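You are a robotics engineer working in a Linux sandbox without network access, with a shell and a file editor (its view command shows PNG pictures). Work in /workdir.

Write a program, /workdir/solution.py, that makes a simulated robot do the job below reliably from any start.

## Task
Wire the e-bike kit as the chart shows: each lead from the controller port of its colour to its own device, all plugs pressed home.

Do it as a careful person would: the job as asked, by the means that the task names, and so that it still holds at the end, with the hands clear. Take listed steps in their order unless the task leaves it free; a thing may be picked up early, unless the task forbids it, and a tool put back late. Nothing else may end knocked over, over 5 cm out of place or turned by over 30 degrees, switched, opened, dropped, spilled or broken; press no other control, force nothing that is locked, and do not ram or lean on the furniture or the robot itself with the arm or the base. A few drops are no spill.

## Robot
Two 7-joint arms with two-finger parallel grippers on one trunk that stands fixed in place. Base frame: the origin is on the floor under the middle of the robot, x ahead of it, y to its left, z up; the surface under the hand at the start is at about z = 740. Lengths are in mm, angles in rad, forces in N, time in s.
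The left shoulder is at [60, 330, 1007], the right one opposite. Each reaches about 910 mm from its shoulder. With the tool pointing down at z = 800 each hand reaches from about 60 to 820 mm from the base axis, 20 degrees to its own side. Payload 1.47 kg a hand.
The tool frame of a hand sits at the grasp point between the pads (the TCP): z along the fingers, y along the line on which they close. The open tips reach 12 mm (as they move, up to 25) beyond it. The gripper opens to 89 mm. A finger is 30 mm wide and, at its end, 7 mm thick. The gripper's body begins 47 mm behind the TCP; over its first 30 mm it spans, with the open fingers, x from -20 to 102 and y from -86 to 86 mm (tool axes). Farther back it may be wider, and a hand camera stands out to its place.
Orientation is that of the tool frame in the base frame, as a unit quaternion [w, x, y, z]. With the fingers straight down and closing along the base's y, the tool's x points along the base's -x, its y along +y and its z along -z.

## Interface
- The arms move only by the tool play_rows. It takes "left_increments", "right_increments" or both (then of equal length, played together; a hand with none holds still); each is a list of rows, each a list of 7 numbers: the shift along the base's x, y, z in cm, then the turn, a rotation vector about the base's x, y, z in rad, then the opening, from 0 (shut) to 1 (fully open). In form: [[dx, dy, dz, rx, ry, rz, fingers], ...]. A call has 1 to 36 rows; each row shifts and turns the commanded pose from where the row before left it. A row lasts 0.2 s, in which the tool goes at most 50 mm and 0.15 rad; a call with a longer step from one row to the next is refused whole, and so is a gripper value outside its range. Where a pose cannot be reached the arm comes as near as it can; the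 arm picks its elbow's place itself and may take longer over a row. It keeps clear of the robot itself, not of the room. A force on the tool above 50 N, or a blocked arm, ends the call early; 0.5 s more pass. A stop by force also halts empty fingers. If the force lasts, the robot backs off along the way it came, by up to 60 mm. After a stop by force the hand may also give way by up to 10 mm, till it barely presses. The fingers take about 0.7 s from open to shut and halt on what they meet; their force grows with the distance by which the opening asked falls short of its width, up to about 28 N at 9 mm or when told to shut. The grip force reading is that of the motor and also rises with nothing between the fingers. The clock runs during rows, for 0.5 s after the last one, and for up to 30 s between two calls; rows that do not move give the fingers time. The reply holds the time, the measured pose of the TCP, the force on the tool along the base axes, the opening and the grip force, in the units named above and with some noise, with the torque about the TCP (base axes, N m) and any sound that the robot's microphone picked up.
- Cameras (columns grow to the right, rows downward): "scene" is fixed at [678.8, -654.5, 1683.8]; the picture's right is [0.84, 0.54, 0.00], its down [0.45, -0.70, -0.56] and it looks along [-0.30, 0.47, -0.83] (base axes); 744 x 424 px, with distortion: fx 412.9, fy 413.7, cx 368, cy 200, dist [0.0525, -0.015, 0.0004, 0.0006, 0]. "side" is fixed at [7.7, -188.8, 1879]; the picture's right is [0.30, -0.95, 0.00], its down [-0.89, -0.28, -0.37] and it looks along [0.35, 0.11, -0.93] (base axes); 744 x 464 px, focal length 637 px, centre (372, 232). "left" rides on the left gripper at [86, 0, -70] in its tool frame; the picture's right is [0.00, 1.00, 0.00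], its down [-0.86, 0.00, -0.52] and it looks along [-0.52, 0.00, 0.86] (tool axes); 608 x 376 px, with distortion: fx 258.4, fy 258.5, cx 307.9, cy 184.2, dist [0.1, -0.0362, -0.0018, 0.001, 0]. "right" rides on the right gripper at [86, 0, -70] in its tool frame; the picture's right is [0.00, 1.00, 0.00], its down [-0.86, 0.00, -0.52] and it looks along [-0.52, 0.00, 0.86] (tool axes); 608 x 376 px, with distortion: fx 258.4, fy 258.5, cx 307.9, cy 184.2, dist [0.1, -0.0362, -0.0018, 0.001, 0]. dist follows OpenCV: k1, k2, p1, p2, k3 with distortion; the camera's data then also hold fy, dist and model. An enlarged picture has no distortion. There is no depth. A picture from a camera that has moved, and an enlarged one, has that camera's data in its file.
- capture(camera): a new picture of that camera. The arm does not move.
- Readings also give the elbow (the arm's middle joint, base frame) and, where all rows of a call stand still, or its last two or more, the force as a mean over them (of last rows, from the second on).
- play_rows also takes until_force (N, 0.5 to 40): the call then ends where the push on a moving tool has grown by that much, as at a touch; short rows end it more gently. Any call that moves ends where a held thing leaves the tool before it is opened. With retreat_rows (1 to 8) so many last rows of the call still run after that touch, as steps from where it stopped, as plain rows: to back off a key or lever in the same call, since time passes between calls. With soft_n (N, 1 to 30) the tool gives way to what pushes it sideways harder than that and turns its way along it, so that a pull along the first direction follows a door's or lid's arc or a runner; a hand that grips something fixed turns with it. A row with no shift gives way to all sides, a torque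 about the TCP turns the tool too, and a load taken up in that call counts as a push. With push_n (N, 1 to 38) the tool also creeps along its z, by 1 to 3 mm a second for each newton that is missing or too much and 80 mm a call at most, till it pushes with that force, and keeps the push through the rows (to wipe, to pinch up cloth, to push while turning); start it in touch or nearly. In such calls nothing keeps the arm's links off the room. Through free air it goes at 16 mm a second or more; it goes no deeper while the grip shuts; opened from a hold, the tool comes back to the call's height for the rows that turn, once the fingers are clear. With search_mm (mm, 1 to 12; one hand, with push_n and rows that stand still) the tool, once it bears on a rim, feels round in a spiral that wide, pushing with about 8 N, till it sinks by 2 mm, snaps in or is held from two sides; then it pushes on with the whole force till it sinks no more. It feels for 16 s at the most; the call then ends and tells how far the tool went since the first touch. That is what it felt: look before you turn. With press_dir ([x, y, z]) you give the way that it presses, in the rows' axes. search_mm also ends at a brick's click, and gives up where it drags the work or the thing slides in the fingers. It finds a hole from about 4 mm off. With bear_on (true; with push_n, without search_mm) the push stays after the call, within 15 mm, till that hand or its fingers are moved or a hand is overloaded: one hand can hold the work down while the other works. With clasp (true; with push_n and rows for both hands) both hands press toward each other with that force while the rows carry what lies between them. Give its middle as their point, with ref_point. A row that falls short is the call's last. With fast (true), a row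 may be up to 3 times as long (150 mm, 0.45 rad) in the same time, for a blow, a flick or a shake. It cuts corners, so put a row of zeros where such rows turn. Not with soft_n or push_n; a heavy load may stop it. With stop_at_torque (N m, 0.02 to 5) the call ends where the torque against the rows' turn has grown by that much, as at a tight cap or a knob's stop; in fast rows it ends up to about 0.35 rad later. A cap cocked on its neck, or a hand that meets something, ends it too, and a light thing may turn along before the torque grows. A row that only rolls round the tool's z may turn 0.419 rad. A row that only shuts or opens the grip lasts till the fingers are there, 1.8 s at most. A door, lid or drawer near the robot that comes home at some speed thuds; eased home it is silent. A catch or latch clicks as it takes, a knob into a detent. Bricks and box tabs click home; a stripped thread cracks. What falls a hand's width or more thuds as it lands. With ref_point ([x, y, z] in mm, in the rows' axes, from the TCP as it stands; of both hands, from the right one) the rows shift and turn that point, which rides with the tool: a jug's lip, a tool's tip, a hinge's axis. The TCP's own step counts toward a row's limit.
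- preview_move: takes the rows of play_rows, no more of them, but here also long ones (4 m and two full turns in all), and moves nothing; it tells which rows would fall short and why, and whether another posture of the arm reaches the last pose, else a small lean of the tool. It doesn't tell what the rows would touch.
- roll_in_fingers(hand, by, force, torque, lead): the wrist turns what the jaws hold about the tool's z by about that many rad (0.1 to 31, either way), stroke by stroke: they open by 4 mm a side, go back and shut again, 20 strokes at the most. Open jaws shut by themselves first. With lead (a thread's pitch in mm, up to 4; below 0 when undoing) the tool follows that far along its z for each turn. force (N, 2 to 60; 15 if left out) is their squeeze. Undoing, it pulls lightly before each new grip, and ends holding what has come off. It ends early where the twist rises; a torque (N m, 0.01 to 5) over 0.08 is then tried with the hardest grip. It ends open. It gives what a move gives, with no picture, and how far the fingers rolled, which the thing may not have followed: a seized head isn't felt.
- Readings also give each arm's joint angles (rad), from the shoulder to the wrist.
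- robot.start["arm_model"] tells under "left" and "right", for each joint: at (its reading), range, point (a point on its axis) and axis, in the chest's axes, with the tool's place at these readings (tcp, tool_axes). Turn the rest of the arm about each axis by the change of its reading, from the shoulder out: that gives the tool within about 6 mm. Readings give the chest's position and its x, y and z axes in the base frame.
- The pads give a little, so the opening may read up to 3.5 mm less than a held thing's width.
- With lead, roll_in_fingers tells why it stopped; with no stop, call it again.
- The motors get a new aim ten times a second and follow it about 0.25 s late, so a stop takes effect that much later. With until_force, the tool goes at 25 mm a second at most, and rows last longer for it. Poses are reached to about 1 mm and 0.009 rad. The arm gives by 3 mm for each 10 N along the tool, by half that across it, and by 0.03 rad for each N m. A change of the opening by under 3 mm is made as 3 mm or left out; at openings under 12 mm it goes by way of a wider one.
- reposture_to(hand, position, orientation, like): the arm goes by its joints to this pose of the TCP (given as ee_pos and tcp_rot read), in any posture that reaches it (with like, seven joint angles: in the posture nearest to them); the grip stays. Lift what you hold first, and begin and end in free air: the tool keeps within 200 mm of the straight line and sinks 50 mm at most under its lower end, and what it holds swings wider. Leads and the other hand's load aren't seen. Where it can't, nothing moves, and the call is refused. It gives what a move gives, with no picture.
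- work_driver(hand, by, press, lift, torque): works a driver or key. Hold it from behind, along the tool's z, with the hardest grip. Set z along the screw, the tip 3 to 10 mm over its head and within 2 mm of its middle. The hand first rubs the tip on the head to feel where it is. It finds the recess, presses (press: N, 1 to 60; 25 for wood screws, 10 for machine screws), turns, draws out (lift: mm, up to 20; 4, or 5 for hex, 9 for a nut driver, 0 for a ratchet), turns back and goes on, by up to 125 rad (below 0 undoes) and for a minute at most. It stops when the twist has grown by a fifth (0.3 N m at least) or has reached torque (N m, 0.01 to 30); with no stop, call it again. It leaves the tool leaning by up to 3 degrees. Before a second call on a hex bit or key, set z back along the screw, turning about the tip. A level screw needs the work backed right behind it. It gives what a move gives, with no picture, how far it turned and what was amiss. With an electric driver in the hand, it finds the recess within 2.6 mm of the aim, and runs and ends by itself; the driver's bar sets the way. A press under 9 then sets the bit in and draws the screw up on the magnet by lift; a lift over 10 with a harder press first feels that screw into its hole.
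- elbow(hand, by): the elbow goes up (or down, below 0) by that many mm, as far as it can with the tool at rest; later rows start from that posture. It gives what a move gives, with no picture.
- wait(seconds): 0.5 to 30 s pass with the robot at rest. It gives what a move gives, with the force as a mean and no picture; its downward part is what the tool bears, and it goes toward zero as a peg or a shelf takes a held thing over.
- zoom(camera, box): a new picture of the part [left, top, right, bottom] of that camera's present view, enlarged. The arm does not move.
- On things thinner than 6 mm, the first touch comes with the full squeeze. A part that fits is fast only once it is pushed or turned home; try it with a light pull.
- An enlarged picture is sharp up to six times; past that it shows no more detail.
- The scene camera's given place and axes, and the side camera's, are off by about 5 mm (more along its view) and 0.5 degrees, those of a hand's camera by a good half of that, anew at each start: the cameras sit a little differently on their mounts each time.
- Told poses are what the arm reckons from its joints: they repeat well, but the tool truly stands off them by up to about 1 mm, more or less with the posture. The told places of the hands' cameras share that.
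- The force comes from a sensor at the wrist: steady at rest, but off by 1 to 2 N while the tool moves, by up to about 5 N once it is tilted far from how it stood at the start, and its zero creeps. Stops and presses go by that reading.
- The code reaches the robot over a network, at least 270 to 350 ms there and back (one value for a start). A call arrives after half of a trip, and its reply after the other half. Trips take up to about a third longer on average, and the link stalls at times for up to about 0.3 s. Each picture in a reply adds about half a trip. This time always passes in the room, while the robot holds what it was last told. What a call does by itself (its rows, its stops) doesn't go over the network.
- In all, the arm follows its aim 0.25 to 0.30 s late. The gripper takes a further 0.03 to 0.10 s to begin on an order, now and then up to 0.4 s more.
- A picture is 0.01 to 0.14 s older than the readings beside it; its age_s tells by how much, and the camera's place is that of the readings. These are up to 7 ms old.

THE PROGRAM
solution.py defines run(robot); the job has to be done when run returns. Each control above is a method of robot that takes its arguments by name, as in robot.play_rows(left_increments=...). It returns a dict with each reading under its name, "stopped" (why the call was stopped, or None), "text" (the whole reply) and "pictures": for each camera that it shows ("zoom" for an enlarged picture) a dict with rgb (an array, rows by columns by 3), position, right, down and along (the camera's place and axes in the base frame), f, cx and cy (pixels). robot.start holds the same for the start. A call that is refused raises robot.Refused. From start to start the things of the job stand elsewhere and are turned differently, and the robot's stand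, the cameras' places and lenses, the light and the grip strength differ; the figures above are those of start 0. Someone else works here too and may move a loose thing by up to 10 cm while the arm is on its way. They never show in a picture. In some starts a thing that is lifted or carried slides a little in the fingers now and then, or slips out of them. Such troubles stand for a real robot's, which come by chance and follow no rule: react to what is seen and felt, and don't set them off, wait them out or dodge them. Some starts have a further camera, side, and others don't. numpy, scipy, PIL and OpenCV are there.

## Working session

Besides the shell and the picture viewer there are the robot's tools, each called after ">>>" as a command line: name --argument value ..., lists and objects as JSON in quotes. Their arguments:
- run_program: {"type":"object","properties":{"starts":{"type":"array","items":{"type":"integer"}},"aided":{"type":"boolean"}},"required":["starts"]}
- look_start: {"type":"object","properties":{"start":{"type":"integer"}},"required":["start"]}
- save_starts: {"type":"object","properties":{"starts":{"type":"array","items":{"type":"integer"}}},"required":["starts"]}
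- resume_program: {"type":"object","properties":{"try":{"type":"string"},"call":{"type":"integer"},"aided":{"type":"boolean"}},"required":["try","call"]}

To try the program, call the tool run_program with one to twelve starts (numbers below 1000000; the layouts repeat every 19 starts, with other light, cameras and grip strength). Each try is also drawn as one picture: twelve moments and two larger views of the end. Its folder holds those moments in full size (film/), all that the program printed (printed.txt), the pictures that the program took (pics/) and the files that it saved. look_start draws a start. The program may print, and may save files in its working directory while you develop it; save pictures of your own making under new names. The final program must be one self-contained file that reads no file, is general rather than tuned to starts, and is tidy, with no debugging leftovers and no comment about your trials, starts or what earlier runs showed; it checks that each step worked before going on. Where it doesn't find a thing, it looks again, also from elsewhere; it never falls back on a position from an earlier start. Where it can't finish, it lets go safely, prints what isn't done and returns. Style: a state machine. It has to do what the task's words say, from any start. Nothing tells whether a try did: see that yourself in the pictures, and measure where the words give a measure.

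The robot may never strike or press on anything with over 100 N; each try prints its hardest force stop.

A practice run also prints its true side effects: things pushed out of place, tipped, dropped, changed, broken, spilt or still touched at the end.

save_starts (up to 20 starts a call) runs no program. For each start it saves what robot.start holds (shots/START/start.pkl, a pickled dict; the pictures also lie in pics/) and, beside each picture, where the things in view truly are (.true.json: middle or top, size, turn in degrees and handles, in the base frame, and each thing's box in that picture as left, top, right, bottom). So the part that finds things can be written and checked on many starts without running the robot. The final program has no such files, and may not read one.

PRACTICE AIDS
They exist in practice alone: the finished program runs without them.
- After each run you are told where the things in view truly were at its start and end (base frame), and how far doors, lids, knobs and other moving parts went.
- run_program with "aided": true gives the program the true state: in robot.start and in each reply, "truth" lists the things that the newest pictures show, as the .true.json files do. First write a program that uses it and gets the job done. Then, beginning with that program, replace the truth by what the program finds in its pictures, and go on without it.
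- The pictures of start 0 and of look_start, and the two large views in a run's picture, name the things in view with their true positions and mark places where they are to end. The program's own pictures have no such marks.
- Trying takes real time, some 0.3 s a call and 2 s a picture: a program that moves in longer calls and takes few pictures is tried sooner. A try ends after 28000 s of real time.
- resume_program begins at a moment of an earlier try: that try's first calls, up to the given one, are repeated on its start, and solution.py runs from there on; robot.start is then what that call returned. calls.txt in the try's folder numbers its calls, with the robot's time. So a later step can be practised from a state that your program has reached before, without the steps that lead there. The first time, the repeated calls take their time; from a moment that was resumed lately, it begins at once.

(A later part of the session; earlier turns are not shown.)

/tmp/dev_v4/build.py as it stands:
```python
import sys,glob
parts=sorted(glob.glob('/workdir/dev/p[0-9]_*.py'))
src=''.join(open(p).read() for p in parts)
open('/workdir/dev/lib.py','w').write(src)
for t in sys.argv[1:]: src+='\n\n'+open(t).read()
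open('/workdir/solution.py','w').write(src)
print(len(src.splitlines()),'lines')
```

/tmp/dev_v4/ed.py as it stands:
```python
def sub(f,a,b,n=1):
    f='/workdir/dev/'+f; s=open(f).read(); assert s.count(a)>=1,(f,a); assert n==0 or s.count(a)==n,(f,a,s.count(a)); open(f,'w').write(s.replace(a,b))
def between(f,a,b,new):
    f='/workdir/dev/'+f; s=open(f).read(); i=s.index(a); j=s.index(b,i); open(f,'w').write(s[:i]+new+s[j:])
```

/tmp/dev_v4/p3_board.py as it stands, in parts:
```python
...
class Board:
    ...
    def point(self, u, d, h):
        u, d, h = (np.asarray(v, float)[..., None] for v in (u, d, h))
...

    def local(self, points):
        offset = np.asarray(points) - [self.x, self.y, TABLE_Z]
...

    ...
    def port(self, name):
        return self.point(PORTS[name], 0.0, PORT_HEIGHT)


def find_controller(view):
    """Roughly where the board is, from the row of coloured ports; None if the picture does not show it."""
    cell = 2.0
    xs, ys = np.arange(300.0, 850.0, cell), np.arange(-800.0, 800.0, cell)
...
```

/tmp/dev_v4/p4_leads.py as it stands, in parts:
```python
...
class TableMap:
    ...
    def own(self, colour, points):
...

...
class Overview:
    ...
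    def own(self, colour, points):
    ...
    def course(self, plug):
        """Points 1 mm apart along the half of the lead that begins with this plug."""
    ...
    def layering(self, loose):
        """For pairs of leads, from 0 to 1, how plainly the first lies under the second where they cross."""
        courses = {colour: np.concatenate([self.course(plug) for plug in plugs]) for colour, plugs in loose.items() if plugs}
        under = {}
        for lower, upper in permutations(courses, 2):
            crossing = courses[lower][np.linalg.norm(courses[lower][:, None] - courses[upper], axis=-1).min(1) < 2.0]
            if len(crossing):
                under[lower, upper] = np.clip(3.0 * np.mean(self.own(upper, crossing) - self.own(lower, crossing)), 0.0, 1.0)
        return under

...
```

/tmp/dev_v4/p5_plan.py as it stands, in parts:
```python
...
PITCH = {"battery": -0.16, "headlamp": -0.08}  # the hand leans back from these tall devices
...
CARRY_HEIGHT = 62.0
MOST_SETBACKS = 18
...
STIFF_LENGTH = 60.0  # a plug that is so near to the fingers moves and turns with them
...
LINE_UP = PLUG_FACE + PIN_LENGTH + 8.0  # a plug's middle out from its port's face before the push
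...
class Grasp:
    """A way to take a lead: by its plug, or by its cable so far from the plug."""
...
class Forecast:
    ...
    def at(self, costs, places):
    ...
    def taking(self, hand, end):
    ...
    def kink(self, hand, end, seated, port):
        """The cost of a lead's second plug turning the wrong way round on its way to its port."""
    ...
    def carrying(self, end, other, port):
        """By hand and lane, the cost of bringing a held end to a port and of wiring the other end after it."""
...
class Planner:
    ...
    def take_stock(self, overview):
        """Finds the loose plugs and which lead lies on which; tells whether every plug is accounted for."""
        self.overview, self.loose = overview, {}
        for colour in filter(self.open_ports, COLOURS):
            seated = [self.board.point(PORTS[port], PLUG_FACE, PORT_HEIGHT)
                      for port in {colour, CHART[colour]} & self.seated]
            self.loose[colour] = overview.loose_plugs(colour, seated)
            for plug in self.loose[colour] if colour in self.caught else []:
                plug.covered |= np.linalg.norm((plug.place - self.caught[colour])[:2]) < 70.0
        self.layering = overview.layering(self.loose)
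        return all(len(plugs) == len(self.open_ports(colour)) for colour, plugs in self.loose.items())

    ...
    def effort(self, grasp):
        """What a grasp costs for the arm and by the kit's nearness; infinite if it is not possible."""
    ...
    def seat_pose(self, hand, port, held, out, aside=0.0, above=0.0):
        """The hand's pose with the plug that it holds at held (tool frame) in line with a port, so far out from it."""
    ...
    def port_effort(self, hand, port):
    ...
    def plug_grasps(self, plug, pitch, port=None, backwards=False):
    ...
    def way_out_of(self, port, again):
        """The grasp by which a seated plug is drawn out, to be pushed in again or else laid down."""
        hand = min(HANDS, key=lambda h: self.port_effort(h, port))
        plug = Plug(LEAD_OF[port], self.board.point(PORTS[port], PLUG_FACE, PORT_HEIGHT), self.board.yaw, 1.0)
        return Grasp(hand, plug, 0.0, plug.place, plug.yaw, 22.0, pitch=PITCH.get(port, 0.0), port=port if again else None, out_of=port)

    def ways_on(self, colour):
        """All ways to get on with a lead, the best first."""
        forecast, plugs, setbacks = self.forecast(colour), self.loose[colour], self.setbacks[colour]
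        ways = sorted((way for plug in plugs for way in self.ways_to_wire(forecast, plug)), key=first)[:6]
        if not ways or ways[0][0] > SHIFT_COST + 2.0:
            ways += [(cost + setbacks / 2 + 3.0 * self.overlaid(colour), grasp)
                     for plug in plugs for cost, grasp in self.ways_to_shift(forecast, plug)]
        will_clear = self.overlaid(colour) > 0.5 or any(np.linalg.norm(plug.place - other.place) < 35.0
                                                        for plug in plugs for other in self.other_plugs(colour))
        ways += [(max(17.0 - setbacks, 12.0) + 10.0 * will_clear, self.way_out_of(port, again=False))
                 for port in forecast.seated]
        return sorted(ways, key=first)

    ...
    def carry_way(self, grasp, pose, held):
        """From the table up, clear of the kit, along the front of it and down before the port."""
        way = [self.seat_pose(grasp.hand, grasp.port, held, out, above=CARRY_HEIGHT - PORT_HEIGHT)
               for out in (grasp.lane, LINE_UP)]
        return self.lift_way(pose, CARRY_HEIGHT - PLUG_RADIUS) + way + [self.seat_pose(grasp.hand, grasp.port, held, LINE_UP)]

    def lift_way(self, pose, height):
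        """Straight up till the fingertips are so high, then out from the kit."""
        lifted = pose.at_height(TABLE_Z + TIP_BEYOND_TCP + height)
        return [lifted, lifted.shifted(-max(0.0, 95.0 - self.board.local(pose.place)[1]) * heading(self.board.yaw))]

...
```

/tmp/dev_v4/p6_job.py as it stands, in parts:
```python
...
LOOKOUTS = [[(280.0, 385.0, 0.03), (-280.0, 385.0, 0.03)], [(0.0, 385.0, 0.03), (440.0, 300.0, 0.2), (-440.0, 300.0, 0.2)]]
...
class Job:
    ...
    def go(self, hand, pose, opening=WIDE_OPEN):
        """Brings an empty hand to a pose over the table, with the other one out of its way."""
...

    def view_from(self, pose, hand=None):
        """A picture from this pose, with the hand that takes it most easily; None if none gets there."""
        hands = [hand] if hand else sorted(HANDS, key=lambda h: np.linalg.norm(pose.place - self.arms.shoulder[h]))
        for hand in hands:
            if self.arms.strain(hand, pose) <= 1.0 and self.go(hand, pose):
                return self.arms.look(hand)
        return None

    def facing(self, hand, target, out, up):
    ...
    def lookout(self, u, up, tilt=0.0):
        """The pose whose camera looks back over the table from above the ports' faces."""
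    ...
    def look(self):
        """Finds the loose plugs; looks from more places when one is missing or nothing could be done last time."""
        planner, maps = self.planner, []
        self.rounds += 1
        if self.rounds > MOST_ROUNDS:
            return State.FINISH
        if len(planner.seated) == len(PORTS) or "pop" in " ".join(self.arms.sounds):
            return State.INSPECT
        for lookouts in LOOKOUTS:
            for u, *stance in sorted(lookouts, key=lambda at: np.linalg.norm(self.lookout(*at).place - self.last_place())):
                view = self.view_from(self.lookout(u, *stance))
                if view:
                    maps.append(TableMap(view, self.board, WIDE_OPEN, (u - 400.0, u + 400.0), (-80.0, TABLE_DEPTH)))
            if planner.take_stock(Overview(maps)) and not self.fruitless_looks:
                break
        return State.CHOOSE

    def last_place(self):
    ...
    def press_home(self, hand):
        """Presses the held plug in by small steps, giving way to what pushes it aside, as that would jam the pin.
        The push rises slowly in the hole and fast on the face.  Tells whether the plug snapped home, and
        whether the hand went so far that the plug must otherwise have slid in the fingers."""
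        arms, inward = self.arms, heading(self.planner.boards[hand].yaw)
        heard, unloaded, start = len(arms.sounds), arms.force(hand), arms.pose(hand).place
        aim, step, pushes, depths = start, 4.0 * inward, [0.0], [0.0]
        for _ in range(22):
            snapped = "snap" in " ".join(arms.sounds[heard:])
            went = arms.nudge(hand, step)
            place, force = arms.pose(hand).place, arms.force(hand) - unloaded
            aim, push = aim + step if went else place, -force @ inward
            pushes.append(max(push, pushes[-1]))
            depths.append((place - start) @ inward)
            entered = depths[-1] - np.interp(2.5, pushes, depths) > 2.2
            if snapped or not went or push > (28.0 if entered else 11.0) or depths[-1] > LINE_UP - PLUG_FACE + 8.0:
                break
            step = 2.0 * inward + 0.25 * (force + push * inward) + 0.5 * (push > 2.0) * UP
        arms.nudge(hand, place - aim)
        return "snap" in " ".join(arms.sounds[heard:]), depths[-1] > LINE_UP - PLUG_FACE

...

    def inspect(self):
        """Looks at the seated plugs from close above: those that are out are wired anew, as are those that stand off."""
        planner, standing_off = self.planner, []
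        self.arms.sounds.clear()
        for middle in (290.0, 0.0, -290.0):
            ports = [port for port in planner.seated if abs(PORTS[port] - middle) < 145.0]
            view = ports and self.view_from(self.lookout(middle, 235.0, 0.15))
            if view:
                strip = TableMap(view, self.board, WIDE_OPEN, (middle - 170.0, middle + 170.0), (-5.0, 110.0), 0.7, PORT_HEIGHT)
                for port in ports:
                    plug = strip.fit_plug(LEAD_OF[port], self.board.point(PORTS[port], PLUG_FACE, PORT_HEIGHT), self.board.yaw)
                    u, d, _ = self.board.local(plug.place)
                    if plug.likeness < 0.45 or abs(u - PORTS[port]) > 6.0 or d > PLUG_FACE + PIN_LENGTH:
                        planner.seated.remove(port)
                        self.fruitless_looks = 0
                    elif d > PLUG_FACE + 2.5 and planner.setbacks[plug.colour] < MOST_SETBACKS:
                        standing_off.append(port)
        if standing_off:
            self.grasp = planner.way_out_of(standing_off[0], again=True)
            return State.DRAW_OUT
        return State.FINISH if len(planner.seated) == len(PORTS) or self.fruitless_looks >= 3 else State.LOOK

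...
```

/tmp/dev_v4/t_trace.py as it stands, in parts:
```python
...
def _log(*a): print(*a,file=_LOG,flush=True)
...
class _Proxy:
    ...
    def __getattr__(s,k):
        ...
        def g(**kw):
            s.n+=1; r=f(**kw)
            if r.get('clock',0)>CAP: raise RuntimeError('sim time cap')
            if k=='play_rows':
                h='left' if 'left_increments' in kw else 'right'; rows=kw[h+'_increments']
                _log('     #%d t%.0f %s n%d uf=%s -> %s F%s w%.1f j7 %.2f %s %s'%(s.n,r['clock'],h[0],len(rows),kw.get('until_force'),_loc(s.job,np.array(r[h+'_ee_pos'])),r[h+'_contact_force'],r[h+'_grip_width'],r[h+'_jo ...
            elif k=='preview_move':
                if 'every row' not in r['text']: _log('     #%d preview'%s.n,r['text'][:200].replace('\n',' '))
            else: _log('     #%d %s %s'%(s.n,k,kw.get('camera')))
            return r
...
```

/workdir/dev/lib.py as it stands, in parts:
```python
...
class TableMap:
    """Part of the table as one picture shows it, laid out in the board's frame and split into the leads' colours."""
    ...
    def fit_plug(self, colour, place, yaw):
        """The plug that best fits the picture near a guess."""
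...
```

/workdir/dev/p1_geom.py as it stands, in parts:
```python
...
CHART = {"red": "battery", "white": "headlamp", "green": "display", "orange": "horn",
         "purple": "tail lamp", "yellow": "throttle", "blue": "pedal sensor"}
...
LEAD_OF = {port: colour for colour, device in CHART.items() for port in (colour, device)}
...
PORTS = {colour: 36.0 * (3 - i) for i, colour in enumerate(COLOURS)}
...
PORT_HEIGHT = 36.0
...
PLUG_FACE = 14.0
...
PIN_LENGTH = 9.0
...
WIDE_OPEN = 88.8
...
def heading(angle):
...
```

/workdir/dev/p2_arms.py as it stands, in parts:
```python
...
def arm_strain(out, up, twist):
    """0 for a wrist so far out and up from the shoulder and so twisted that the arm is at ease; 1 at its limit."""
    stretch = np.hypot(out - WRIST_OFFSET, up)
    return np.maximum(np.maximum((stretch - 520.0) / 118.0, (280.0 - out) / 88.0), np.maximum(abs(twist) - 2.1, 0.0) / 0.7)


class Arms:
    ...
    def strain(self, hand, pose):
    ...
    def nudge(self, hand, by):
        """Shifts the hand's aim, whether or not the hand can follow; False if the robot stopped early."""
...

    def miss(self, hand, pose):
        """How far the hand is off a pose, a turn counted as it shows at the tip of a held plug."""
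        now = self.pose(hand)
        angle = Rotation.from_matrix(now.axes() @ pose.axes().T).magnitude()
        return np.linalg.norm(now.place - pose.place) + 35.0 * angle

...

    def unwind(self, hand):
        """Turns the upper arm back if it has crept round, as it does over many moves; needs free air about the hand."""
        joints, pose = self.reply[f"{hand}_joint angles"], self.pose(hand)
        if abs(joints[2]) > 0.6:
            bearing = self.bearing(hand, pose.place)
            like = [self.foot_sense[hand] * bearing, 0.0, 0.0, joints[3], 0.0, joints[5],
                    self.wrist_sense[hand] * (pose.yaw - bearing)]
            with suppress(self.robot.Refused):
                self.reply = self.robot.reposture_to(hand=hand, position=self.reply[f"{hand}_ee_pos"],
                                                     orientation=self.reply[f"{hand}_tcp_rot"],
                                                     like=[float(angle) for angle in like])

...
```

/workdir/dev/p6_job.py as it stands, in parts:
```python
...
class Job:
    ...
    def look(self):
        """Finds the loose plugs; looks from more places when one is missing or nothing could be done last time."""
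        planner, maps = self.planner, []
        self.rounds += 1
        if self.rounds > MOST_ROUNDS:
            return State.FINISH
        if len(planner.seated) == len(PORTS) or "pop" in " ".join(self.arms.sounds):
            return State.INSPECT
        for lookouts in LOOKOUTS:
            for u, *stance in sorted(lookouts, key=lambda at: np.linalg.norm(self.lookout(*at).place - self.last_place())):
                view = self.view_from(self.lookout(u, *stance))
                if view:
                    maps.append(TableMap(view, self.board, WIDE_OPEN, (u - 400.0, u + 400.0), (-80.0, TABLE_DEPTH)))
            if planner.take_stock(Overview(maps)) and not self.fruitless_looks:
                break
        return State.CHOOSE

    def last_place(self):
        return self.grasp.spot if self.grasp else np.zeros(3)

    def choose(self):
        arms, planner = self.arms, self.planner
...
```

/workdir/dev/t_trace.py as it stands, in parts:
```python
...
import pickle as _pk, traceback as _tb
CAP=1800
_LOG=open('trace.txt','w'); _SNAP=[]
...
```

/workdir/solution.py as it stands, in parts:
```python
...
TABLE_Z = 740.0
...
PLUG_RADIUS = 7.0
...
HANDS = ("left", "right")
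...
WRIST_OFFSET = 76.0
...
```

```bash
cd /workdir; python3 - <<'E'
import glob,re,numpy as np
rel=[];ab=[]
for f in glob.glob('runs/0[12][089]_*/trace.txt'):
    for l in open(f):
        if 'INSPECTED -> FINISH 14' in l:
            v=re.findall(r'(\w):(\S+)/(\S+)',l)
            if len(v)!=14: continue
            d=np.array([float(x[1]) for x in v])
            for g in (slice(0,3),slice(3,10),slice(10,14)):
                rel+=list(d[g]-np.median(d[g])); 
            ab+=list(d)
print(len(ab),np.percentile(ab,[0,1,50,99,100]),np.percentile(rel,[0,1,50,99,100]))
E
cat > /tmp/e.py <<'E'
import sys; sys.path.insert(0,'/workdir/dev')
from ed import *
between('p2_arms.py','''    def unwind(self, hand):''','''            like = [''','''    def unwind(self, hand):
        """Brings the elbow back on top if it has crept round, as it does over many moves; needs room about the hand."""
        joints, pose = self.reply[f"{hand}_joint angles"], self.pose(hand)
        bearing = self.bearing(hand, pose.place)
        if abs((self.reply[f"{hand}_elbow"] - self.shoulder[hand]) @ heading(bearing + np.pi / 2)) > 110.0:
''')
sub('p2_arms.py','''    def miss(self, hand, pose):''','''    def relax(self, hand, unloaded):
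        """Gives way till the hand hardly presses; unloaded is the force that it reads when free."""
        for _ in range(4):
            force = self.force(hand) - unloaded
            if np.linalg.norm(force) > 3.5:
                self.nudge(hand, force * [0.5, 0.5, 0.25])

    def miss(self, hand, pose):''')
sub('p6_job.py','''        aim, step, pushes, depths = start, 4.0 * inward, [0.0], [0.0]''','''        step, pushes, depths = 4.0 * inward, [0.0], [0.0]''')
sub('p6_job.py','''            aim, push = aim + step if went else place, -force @ inward
''','''            push = -force @ inward
''')
sub('p6_job.py','''        arms.nudge(hand, place - aim)
''','''        arms.relax(hand, unloaded)
''')
sub('p6_job.py','''            if self.arms.strain(hand, pose) <= 1.0 and self.go(hand, pose):
                return''','''            if self.arms.strain(hand, pose) <= 1.0 and self.go(hand, pose):
                if roomy:
                    self.arms.unwind(hand)
                return''')
sub('p6_job.py','''    def view_from(self, pose, hand=None):''','''    def view_from(self, pose, hand=None, roomy=False):''')
sub('p6_job.py','''view = self.view_from(self.lookout(u, *stance))''','''view = self.view_from(self.lookout(u, *stance), roomy=lookouts is LOOKOUTS[0])''')
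sub('p5_plan.py','cost + setbacks / 2 + 3.0','cost + setbacks + 3.0')
sub('t_trace.py','''            else: _log('     #%d %s %s'%(s.n,k,kw.get('camera')))''','''            elif k=='reposture_to': h=kw['hand']; _log('     #%d REPOSTURE t%.0f'%(s.n,r['clock']),h,r[h+'_joint angles'],r[h+'_elbow'],r['stopped'])
            else: _log('     #%d %s %s'%(s.n,k,kw.get('camera')),r[kw['camera']+'_joint angles'][:3] if 'camera' in kw and kw['camera']+'_joint angles' in r else '')''')
sub('t_trace.py','''('STOP '+r['stopped'][:70]) if r['stopped'] else ''))''','''('STOP '+r['stopped'][:70]) if r['stopped'] else '')+(' SHORT '+r['text'].split('as far as the arm can')[1][:90].split('\\n')[0] if 'as far as the arm can' in r['text'] else ''))''')
E
python3 /tmp/e.py; for r in 020_start22 020_start29 020_start34; do n=$(grep -n "push -> LAY_DOWN" runs/$r/trace.txt | cut -d: -f1); echo == $r; awk -v n=$n 'NR<n && /GRASP/{g=$0} NR<n && /held/{h=$0} NR<n && /== PUSH/{s=NR} END{print g; print h; print s}' runs/$r/trace.txt; s=$(awk -v n=$n 'NR<n && /== PUSH/{s=NR} END{print s}' runs/$r/trace.txt); sed -n "$((s-4)),$((n))p" runs/$r/trace.txt | awk '/uf=8/{c++} c<2 || /uf=8/ {print; p=$0; next} {if(match($0,/F\[-1[0-9]|F\[-2[0-9]/)) print}' | cut -c1-105; done
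```

```text
378 [-4.    -3.392 -0.9    0.969  1.6  ] [-1.85  -1.523  0.     1.323  1.9  ]
== 020_start22
   GRASP left green port=green cable=0 spot=(-18,181,7.0) yaw=-89 open=21 roll=0.00 pitch=0.00 lane=85 like=0.99
   held [ 5.8  0.  23.1]
222
     #160 t370 l n1 uf=None -> (-18,180,30.1) F[0.2, -0.1, 0.0] w14.3 j7 -0.75  
   held [ 5.8  0.  23.1]
== CARRY #160
     #161 t381 l n19 uf=6.0 -> (35,36,58.2) F[0.4, 0.0, -0.3] w14.3 j7 0.43  
== PUSH #161
     #162 t382 l n1 uf=8.0 -> (35,36,59.3) F[0.3, 0.0, -0.4] w14.3 j7 0.43  
     #163 t383 l n1 uf=None -> (35,32,59.0) F[0.3, -0.1, -0.3] w14.3 j7 0.43  
     #164 t384 l n1 uf=None -> (35,29,59.0) F[0.3, -0.1, -0.2] w14.3 j7 0.43  
     #165 t385 l n1 uf=None -> (35,28,59.0) F[0.4, -0.3, -0.2] w14.3 j7 0.42  
     #166 t386 l n1 uf=None -> (36,26,60.0) F[-1.8, 1.3, 0.1] w14.3 j7 0.42  
     #167 t387 l n1 uf=None -> (36,25,60.0) F[-3.2, 1.1, -0.5] w14.3 j7 0.42  
     #168 t388 l n1 uf=None -> (36,24,59.9) F[-5.7, 1.6, 0.6] w14.3 j7 0.42  
     #169 t389 l n1 uf=None -> (35,24,60.0) F[-7.9, 2.3, 0.7] w14.3 j7 0.42  
     #170 t390 l n1 uf=None -> (35,24,60.0) F[-11.2, 2.4, 1.9] w14.3 j7 0.42  
     #171 t391 l n1 uf=None -> (35,24,59.8) F[-0.2, -0.1, -2.7] w14.3 j7 0.43  
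     #172 t393 l n3 uf=None -> (34,35,60.1) F[0.4, -0.2, -0.3] w14.3 j7 0.44  
     #173 t394 l n1 uf=8.0 -> (35,36,62.2) F[0.3, -0.1, -0.4] w14.3 j7 0.42  
     #181 t402 l n1 uf=None -> (36,24,60.7) F[-10.0, 1.2, -0.2] w14.3 j7 0.41  
     #182 t403 l n1 uf=None -> (36,24,60.7) F[-13.1, 2.5, 1.2] w14.3 j7 0.41  
     #185 t407 l n2 uf=8.0 -> (35,35,56.0) F[0.6, -0.2, -0.4] w14.3 j7 0.44  
     #192 t414 l n1 uf=None -> (35,26,55.9) F[-12.3, 1.7, 2.7] w14.3 j7 0.42  
     #195 t417 l n1 uf=8.0 -> (38,36,59.0) F[0.5, -0.2, -0.6] w14.3 j7 0.43  
     #203 t426 l n1 uf=None -> (36,24,60.1) F[-10.4, 0.3, 2.3] w14.3 j7 0.42  
     #204 t427 l n1 uf=None -> (36,24,60.3) F[-13.8, 0.9, 1.2] w14.3 j7 0.42  
     #207 t430 l n2 uf=8.0 -> (32,36,58.5) F[0.3, -0.1, -0.3] w14.3 j7 0.42  
     #214 t438 l n1 uf=None -> (32,26,58.8) F[-11.5, 1.3, 1.8] w14.3 j7 0.41  
     #217 t441 l n2 uf=8.0 -> (34,36,65.0) F[0.2, -0.3, -0.5] w14.3 j7 0.42  
     #224 t449 l n1 uf=None -> (34,26,65.2) F[-10.3, 1.1, -0.1] w14.3 j7 0.41  
     #225 t450 l n1 uf=None -> (34,26,65.3) F[-14.9, 2.5, 2.3] w14.3 j7 0.41  
     #228 t453 l n3 uf=8.0 -> (35,36,53.0) F[0.3, -0.2, 0.0] w14.3 j7 0.42  
     #235 t461 l n1 uf=None -> (34,26,53.0) F[-10.5, 1.3, 2.1] w14.3 j7 0.41  
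     #236 t462 l n1 uf=None -> (34,26,53.1) F[-14.1, 2.3, 2.2] w14.3 j7 0.41  
== 020_start29
   GRASP right yellow port=yellow cable=0 spot=(-83,245,7.0) yaw=100 open=26 roll=0.00 pitch=0.00 lane=85 like=0.96
   held [ 6.2 -0.  19.5]
500
     #364 t760 r n1 uf=None -> (-83,245,26.5) F[0.8, -0.1, 0.0] w14.5 j7 -0.93  
   held [ 6.2 -0.  19.5]
== CARRY #364
     #365 t773 r n20 uf=6.0 -> (-72,37,55.3) F[0.8, -0.2, 0.4] w14.0 j7 0.35  
== PUSH #365
     #366 t774 r n1 uf=8.0 -> (-72,38,56.0) F[0.8, -0.2, 0.1] w14.0 j7 0.36  
     #367 t775 r n1 uf=None -> (-73,33,56.2) F[0.9, 0.0, 0.4] w14.0 j7 0.35  
     #368 t776 r n1 uf=None -> (-73,32,55.8) F[0.7, 0.0, 0.2] w14.0 j7 0.35  
     #369 t778 r n1 uf=None -> (-72,31,56.2) F[-1.8, -0.1, 1.6] w14.0 j7 0.35  
     #370 t778 r n1 uf=None -> (-72,30,56.5) F[-3.4, -0.7, 1.0] w14.0 j7 0.35  
     #371 t780 r n1 uf=None -> (-72,29,56.3) F[-5.8, -0.7, 2.1] w14.0 j7 0.35  
     #372 t781 r n1 uf=None -> (-72,29,56.4) F[-8.5, -1.5, 2.3] w14.0 j7 0.35  
     #373 t782 r n1 uf=None -> (-72,29,56.6) F[-11.9, -2.0, 2.0] w14.0 j7 0.34  
     #374 t783 r n1 uf=None -> (-72,29,56.2) F[-1.8, 0.3, 0.6] w14.0 j7 0.35  
     #375 t784 r n2 uf=None -> (-73,37,55.2) F[0.6, -0.5, 0.0] w14.0 j7 0.37  
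     #376 t785 r n1 uf=8.0 -> (-72,37,59.0) F[0.7, 0.1, 0.1] w14.0 j7 0.36  
     #382 t791 r n1 uf=None -> (-72,29,57.7) F[-11.6, -2.2, 1.7] w14.0 j7 0.33  
     #385 t795 r n2 uf=8.0 -> (-73,38,52.5) F[0.9, -0.2, -0.1] w14.0 j7 0.34  
     #391 t801 r n1 uf=None -> (-73,31,52.5) F[-11.4, -1.7, 1.5] w14.0 j7 0.33  
     #394 t804 r n1 uf=8.0 -> (-69,37,55.9) F[1.0, 0.0, -0.2] w14.0 j7 0.35  
     #399 t810 r n1 uf=None -> (-70,31,56.1) F[-11.8, -1.5, 2.3] w14.0 j7 0.34  
     #402 t813 r n2 uf=8.0 -> (-75,37,56.3) F[1.4, 0.3, 0.2] w14.0 j7 0.36  
     #407 t818 r n1 uf=None -> (-75,31,55.7) F[-10.0, -0.5, 3.4] w14.0 j7 0.34  
     #410 t822 r n2 uf=8.0 -> (-73,37,60.7) F[0.6, 0.1, -0.1] w14.0 j7 0.37  
     #415 t827 r n1 uf=None -> (-72,32,61.0) F[-10.4, -1.2, 2.1] w14.0 j7 0.36  
     #418 t831 r n3 uf=8.0 -> (-72,37,49.8) F[0.9, -0.1, 0.1] w14.0 j7 0.34  
     #424 t837 r n1 uf=None -> (-72,31,49.7) F[-10.7, -1.2, 0.7] w14.0 j7 0.33  
== 020_start34
   GRASP left green port=display cable=0 spot=(-61,115,7.0) yaw=105 open=26 roll=0.00 pitch=0.00 lane=140 like=0.99
   held [ 6.8 -0.  19.6]
404
     #293 t651 l n1 uf=None -> (-62,114,26.6) F[-0.2, 0.1, -0.1] w14.3 j7 2.63  
   held [ 6.8 -0.  19.6]
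== CARRY #293
     #294 t673 l n22 uf=6.0 -> (285,39,55.8) F[-0.3, 0.0, -0.5] w14.3 j7 0.29  
== PUSH #294
     #295 t674 l n1 uf=8.0 -> (285,38,55.8) F[-0.3, -0.1, -0.5] w14.3 j7 0.29  
     #296 t676 l n1 uf=None -> (285,34,55.6) F[-0.2, 0.0, -0.4] w14.3 j7 0.29  
     #297 t677 l n1 uf=None -> (285,31,55.5) F[-0.4, -0.2, -0.3] w14.3 j7 0.29  
     #298 t678 l n1 uf=None -> (285,31,55.6) F[-4.4, 1.3, 2.1] w14.3 j7 0.29  
     #299 t679 l n1 uf=None -> (285,30,56.0) F[-4.9, 0.9, 1.4] w14.3 j7 0.29  
     #300 t680 l n1 uf=None -> (285,29,57.1) F[-7.6, 1.4, 1.9] w14.3 j7 0.29  
     #301 t681 l n1 uf=None -> (285,29,57.2) F[-10.4, 1.4, 2.2] w14.3 j7 0.29  
     #302 t682 l n1 uf=None -> (286,29,57.4) F[-13.3, 0.5, 2.1] w14.3 j7 0.28  
     #303 t684 l n1 uf=None -> (286,29,57.4) F[-17.2, 1.7, 2.6] w14.3 j7 0.28  
     #304 t685 l n1 uf=None -> (286,29,57.5) F[-19.3, 0.8, 2.4] w14.3 j7 0.28  
     #305 t686 l n1 uf=None -> (286,28,57.6) F[-23.7, 2.0, 2.7] w14.3 j7 0.28  
     #306 t687 l n1 uf=None -> (286,27,57.9) F[-24.8, 0.9, 2.0] w14.3 j7 0.27  
     #307 t688 l n1 uf=None -> (286,26,58.0) F[-25.2, 0.7, 0.9] w14.0 j7 0.27  
     #308 t689 l n1 uf=None -> (286,25,58.4) F[-25.7, 0.7, -0.1] w14.0 j7 0.27  
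     #309 t690 l n1 uf=None -> (286,23,58.5) F[-26.4, 0.8, 0.1] w14.0 j7 0.27  
     #310 t692 l n1 uf=None -> (286,23,58.6) F[-28.9, 0.8, 0.0] w14.0 j7 0.27  
     #311 t693 l n1 uf=None -> (286,24,57.5) F[-1.2, -0.3, -1.9] w14.0 j7 0.28  
     #312 t694 l n3 uf=None -> (285,37,56.8) F[-0.2, 0.0, -0.4] w14.0 j7 0.29  
     #313 t695 l n1 uf=8.0 -> (285,38,58.6) F[-0.3, 0.0, -0.6] w14.0 j7 0.28  
     #322 t706 l n1 uf=None -> (286,24,57.9) F[-11.9, 1.7, 0.2] w14.0 j7 0.29  
     #325 t710 l n2 uf=8.0 -> (285,39,51.9) F[-0.1, -0.1, -0.4] w14.0 j7 0.30  
     #332 t717 l n1 uf=None -> (284,26,52.1) F[-10.0, 0.7, 1.3] w14.0 j7 0.29  
     #333 t719 l n1 uf=None -> (284,26,52.2) F[-12.7, 1.2, 1.0] w14.0 j7 0.29  
     #336 t722 l n1 uf=8.0 -> (288,37,56.0) F[0.0, -0.3, -0.8] w14.0 j7 0.29  
     #345 t732 l n1 uf=None -> (286,23,57.3) F[-11.4, 0.2, 2.3] w14.0 j7 0.29  
     #348 t736 l n2 uf=8.0 -> (282,38,55.8) F[0.0, -0.4, -0.7] w14.0 j7 0.30  
     #356 t746 l n1 uf=None -> (282,26,55.8) F[-12.2, -0.1, 1.6] w14.0 j7 0.29  
     #359 t749 l n2 uf=8.0 -> (285,37,61.4) F[-0.1, -0.1, -0.9] w14.0 j7 0.30  
     #367 t758 l n1 uf=None -> (285,26,61.0) F[-13.0, 0.2, 1.9] w14.0 j7 0.29  
     #370 t763 l n3 uf=8.0 -> (285,38,49.0) F[-0.3, -0.2, -0.3] w14.0 j7 0.30  
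     #378 t772 l n1 uf=None -> (285,26,48.5) F[-12.5, 0.4, 1.4] w14.0 j7 0.29  
```

```bash
cd /workdir; cat > /tmp/e.py <<'E'
import sys; sys.path.insert(0,'/workdir/dev')
from ed import *
between('p6_job.py','''    def inspect(self):''','''        if standing_off:''','''    def inspect(self):
        """Looks at the seated plugs from close above; those that are out or stand off their ports are done anew."""
        planner, board, standing_off = self.planner, self.board, []
        self.arms.sounds.clear()
        for middle in (290.0, 0.0, -290.0):
            ports = [port for port in planner.seated if abs(PORTS[port] - middle) < 145.0]
            view = ports and self.view_from(self.lookout(middle, 235.0, 0.15))
            if not view:
                continue
            strip = TableMap(view, board, WIDE_OPEN, (middle - 170.0, middle + 170.0), (-5.0, 110.0), 0.7, PORT_HEIGHT)
            plugs = [strip.fit_plug(LEAD_OF[port], board.seat(port), board.yaw) for port in ports]
            us, ds, _ = board.local([plug.place for plug in plugs])
            flush = np.clip(np.median(ds), PLUG_FACE - 3.0, PLUG_FACE - 0.5)
            for port, plug, u, d in zip(ports, plugs, us, ds):
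                if plug.likeness < 0.45 or abs(u - PORTS[port]) > 6.0 or d > flush + PIN_LENGTH:
                    planner.seated.remove(port)
                    self.fruitless_looks = 0
                elif d > flush + 3.0 and planner.setbacks[plug.colour] < MOST_SETBACKS:
                    standing_off.append(port)
''')
sub('p3_board.py','''        return self.point(PORTS[name], 0.0, PORT_HEIGHT)
''','''        return self.point(PORTS[name], 0.0, PORT_HEIGHT)

    def seat(self, name):
        """The middle of a plug that is home in this port."""
        return self.point(PORTS[name], PLUG_FACE, PORT_HEIGHT)
''')
sub('p5_plan.py','''            seated = [self.board.point(PORTS[port], PLUG_FACE, PORT_HEIGHT)
                      for port in {colour, CHART[colour]} & self.seated]
''','''            seated = [self.board.seat(port) for port in {colour, CHART[colour]} & self.seated]
''')
sub('p5_plan.py','self.board.point(PORTS[port], PLUG_FACE, PORT_HEIGHT), self.board.yaw, 1.0)','self.board.seat(port), self.board.yaw, 1.0)')
E
python3 /tmp/e.py; awk 'length>120{print FILENAME":"FNR": "$0}' dev/p[0-9]_*.py
```

```text
dev/p2_arms.py:28:     return np.maximum(np.maximum((stretch - 520.0) / 118.0, (280.0 - out) / 88.0), np.maximum(abs(twist) - 2.1, 0.0) / 0.7)
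dev/p4_leads.py:203:         courses = {colour: np.concatenate([self.course(plug) for plug in plugs]) for colour, plugs in loose.items() if plugs}
dev/p4_leads.py:208:                 under[lower, upper] = np.clip(3.0 * np.mean(self.own(upper, crossing) - self.own(lower, crossing)), 0.0, 1.0)
dev/p5_plan.py:160:         costs = [(self.taking(hand, end) + self.port_effort[hand, port], self.kink(hand, end, seated, port)) for hand in HANDS]
dev/p5_plan.py:166:             return {(hand, Grasp.lane): self.port_effort[hand, port] + self.kink(hand, end, *self.seated, port) for hand in HANDS}
dev/p5_plan.py:184:             costs += [taking[hand] + cost for port in self.ports for (hand, _), cost in self.carrying(end, trailing, port).items()]
dev/p5_plan.py:190:         aside, out, bend = (grid.ravel() for grid in np.meshgrid(np.arange(-240.0, 241.0, 30.0), np.arange(90.0, 266.0, 25.0),
dev/p5_plan.py:205:         cost = cost + abs(goal - spot) / 200.0 + 0.3 * abs(turned) + abs(bend) + 10.0 * self.at(self.crowd, cable).mean(0)
dev/p5_plan.py:210:         return [(cost[i], replace(grasp, spot=spots[i], yaw=grasp.yaw + turned[i])) for i in np.argsort(cost)[:8] if cost[i] < np.inf]
dev/p5_plan.py:343:         ways = [(self.effort(grasp), grasp) for grasp in self.plug_grasps(plug, PITCH.get(port, 0.0), port) if grasp.hand in hands]
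dev/p5_plan.py:362:             kind = grasp.hand, -grasp.on_cable // STIFF_LENGTH, not grasp.on_cable and np.cos(grasp.yaw - plug.yaw) > 0.0
dev/p5_plan.py:376:         return Grasp(hand, plug, 0.0, plug.place, plug.yaw, 22.0, pitch=PITCH.get(port, 0.0), port=port if again else None, out_of=port)
dev/p5_plan.py:441:         return self.lift_way(pose, CARRY_HEIGHT - PLUG_RADIUS) + way + [self.seat_pose(grasp.hand, grasp.port, held, LINE_UP)]
dev/p6_job.py:6: LOOKOUTS = [[(280.0, 385.0, 0.03), (-280.0, 385.0, 0.03)], [(0.0, 385.0, 0.03), (440.0, 300.0, 0.2), (-440.0, 300.0, 0.2)]]
dev/p6_job.py:125:             for u, *stance in sorted(lookouts, key=lambda at: np.linalg.norm(self.lookout(*at).place - self.last_place())):
dev/p6_job.py:171:             seen = [plug for plug in close.plugs(grasp.plug.colour) if np.linalg.norm(plug.place - grasp.plug.place) < 25.0]
```

```bash
cd /workdir; cat > /tmp/e.py <<'E'
import sys; sys.path.insert(0,'/workdir/dev')
from ed import *
sub('p2_arms.py','''    stretch = np.hypot(out - WRIST_OFFSET, up)
    return np.maximum(np.maximum((stretch - 520.0) / 118.0, (280.0 - out) / 88.0), np.maximum(abs(twist) - 2.1, 0.0) / 0.7)
''','''    stretched, cramped = (np.hypot(out - WRIST_OFFSET, up) - 520.0) / 118.0, (280.0 - out) / 88.0
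    return np.maximum(np.maximum(stretched, cramped), np.maximum(abs(twist) - 2.1, 0.0) / 0.7)
''')
between('p4_leads.py','''        courses = {colour: np.concatenate''','''        return under''','''        courses = {colour: np.concatenate([self.course(plug) for plug in plugs])
                   for colour, plugs in loose.items() if plugs}
        under = {}
        for lower, upper in permutations(courses, 2):
            crossing = courses[lower][np.linalg.norm(courses[lower][:, None] - courses[upper], axis=-1).min(1) < 2.0]
            if len(crossing):
                hidden = np.mean(self.own(upper, crossing) - self.own(lower, crossing))
                under[lower, upper] = np.clip(3.0 * hidden, 0.0, 1.0)
''')
sub('p5_plan.py','''        costs = [(self.taking(hand, end) + self.port_effort[hand, port], self.kink(hand, end, seated, port)) for hand in HANDS]
''','''        costs = [(self.taking(hand, end) + self.port_effort[hand, port], self.kink(hand, end, seated, port))
                 for hand in HANDS]
''')
sub('p5_plan.py','''            return {(hand, Grasp.lane): self.port_effort[hand, port] + self.kink(hand, end, *self.seated, port) for hand in HANDS}
''','''            return {(hand, Grasp.lane): self.port_effort[hand, port] + self.kink(hand, end, *self.seated, port)
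                    for hand in HANDS}
''')
sub('p5_plan.py','''            costs += [taking[hand] + cost for port in self.ports for (hand, _), cost in self.carrying(end, trailing, port).items()]
''','''            for port in self.ports:
                costs += [taking[hand] + cost for (hand, _), cost in self.carrying(end, trailing, port).items()]
''')
sub('p5_plan.py','''        aside, out, bend = (grid.ravel() for grid in np.meshgrid(np.arange(-240.0, 241.0, 30.0), np.arange(90.0, 266.0, 25.0),
                                                                 (0.0, 0.5, -0.5) if stiff else 0.0))
''','''        choices = np.arange(-240.0, 241.0, 30.0), np.arange(90.0, 266.0, 25.0), (0.0, 0.5, -0.5) if stiff else 0.0
        aside, out, bend = (grid.ravel() for grid in np.meshgrid(*choices))
''')
sub('p5_plan.py','''        cost = cost + abs(goal - spot) / 200.0 + 0.3 * abs(turned) + abs(bend) + 10.0 * self.at(self.crowd, cable).mean(0)
''','''        cost = cost + abs(goal - spot) / 200.0 + 0.3 * abs(turned) + abs(bend)
        cost += 10.0 * self.at(self.crowd, cable).mean(0)
''')
sub('p5_plan.py','''        return [(cost[i], replace(grasp, spot=spots[i], yaw=grasp.yaw + turned[i])) for i in np.argsort(cost)[:8] if cost[i] < np.inf]
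''','''        return [(cost[i], replace(grasp, spot=spots[i], yaw=grasp.yaw + turned[i]))
                for i in np.argsort(cost)[:8] if cost[i] < np.inf]
''')
sub('p5_plan.py','''        ways = [(self.effort(grasp), grasp) for grasp in self.plug_grasps(plug, PITCH.get(port, 0.0), port) if grasp.hand in hands]
''','''        grasps = self.plug_grasps(plug, PITCH.get(port, 0.0), port)
        ways = [(self.effort(grasp), grasp) for grasp in grasps if grasp.hand in hands]
''')
sub('p5_plan.py','''            kind = grasp.hand, -grasp.on_cable // STIFF_LENGTH, not grasp.on_cable and np.cos(grasp.yaw - plug.yaw) > 0.0
''','''            pin_ahead = not grasp.on_cable and np.cos(grasp.yaw - plug.yaw) > 0.0
            kind = grasp.hand, np.ceil(grasp.on_cable / STIFF_LENGTH), pin_ahead
''')
sub('p5_plan.py','''        return Grasp(hand, plug, 0.0, plug.place, plug.yaw, 22.0, pitch=PITCH.get(port, 0.0), port=port if again else None, out_of=port)
''','''        return Grasp(hand, plug, 0.0, plug.place, plug.yaw, 22.0, pitch=PITCH.get(port, 0.0),
                     port=port if again else None, out_of=port)
''')
between('p5_plan.py','''        way = [self.seat_pose(grasp.hand, grasp.port, held, out, above=''','''    def lift_way''','''        high = CARRY_HEIGHT - PORT_HEIGHT
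        way = [self.seat_pose(grasp.hand, grasp.port, held, out, above=above)
               for out, above in ((grasp.lane, high), (LINE_UP, high), (LINE_UP, 0.0))]
        return self.lift_way(pose, CARRY_HEIGHT - PLUG_RADIUS) + way

''')
sub('p6_job.py','''LOOKOUTS = [[(280.0, 385.0, 0.03), (-280.0, 385.0, 0.03)], [(0.0, 385.0, 0.03), (440.0, 300.0, 0.2), (-440.0, 300.0, 0.2)]]
''','''LOOKOUTS = [[(280.0, 385.0, 0.03), (-280.0, 385.0, 0.03)],
            [(0.0, 385.0, 0.03), (440.0, 300.0, 0.2), (-440.0, 300.0, 0.2)]]
ROOMY_Z = TABLE_Z + 300.0
''')
sub('p6_job.py','''    def view_from(self, pose, hand=None, roomy=False):''','''    def view_from(self, pose, hand=None):''')
sub('p6_job.py','''                if roomy:
''','''                if pose.place[2] > ROOMY_Z:
''')
between('p6_job.py','''        for lookouts in LOOKOUTS:''','''                if view:''','''        last_u = self.board.local(self.grasp.spot)[0] if self.grasp else 0.0
        for lookouts in LOOKOUTS:
            for u, *stance in sorted(lookouts, key=lambda lookout: abs(lookout[0] - last_u)):
                view = self.view_from(self.lookout(u, *stance))
''')
sub('p6_job.py','''    def last_place(self):
        return self.grasp.spot if self.grasp else np.zeros(3)

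''','')
sub('p6_job.py','''            seen = [plug for plug in close.plugs(grasp.plug.colour) if np.linalg.norm(plug.place - grasp.plug.place) < 25.0]
''','''            seen = [p for p in close.plugs(grasp.plug.colour) if np.linalg.norm(p.place - grasp.plug.place) < 25.0]
''')
E
python3 /tmp/e.py; awk 'length>120{print FILENAME":"FNR": "$0}' dev/p[0-9]_*.py; python3 dev/build.py dev/t_trace.py; python3 -m pyflakes solution.py 2>&1 | head; python3 dev/plan_test.py 019_start7:0 019_start16:0 020_start33:15 020_start33:17 020_start33:18; sed -i 's/^CAP=1800/CAP=2400/' dev/t_trace.py; python3 dev/build.py dev/t_trace.py; python3 -c "print([(s,s%19) for s in (99,101,103,107,108,111,113,102,109,110,112,98)])"
```

```text
1561 lines
python3.13: No module named pyflakes
019_start7:0 wrgopyb left white port=white spot=(68,99) yaw=-92 open=26 lane=100  1.5 0.1s
019_start16:0 wopgybr left white port=None spot=(500,-10) yaw=84 open=26 lane=85 [(649, 214, 112)] 8.5 0.6s
020_start33:15 y left yellow port=None spot=(48,199) yaw=-130 open=26 lane=85 [(48, 214, -72)] 6.7 1.4s
020_start33:17 y left yellow port=None spot=(64,240) yaw=-148 open=26 lane=85 [(64, 239, -81)] 8.8 0.8s
020_start33:18 y left yellow port=yellow spot=(65,244) yaw=-139 open=26 lane=220  8.6 0.7s
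1561 lines
[(99, 4), (101, 6), (103, 8), (107, 12), (108, 13), (111, 16), (113, 18), (102, 7), (109, 14), (110, 15), (112, 17), (98, 3)]
```

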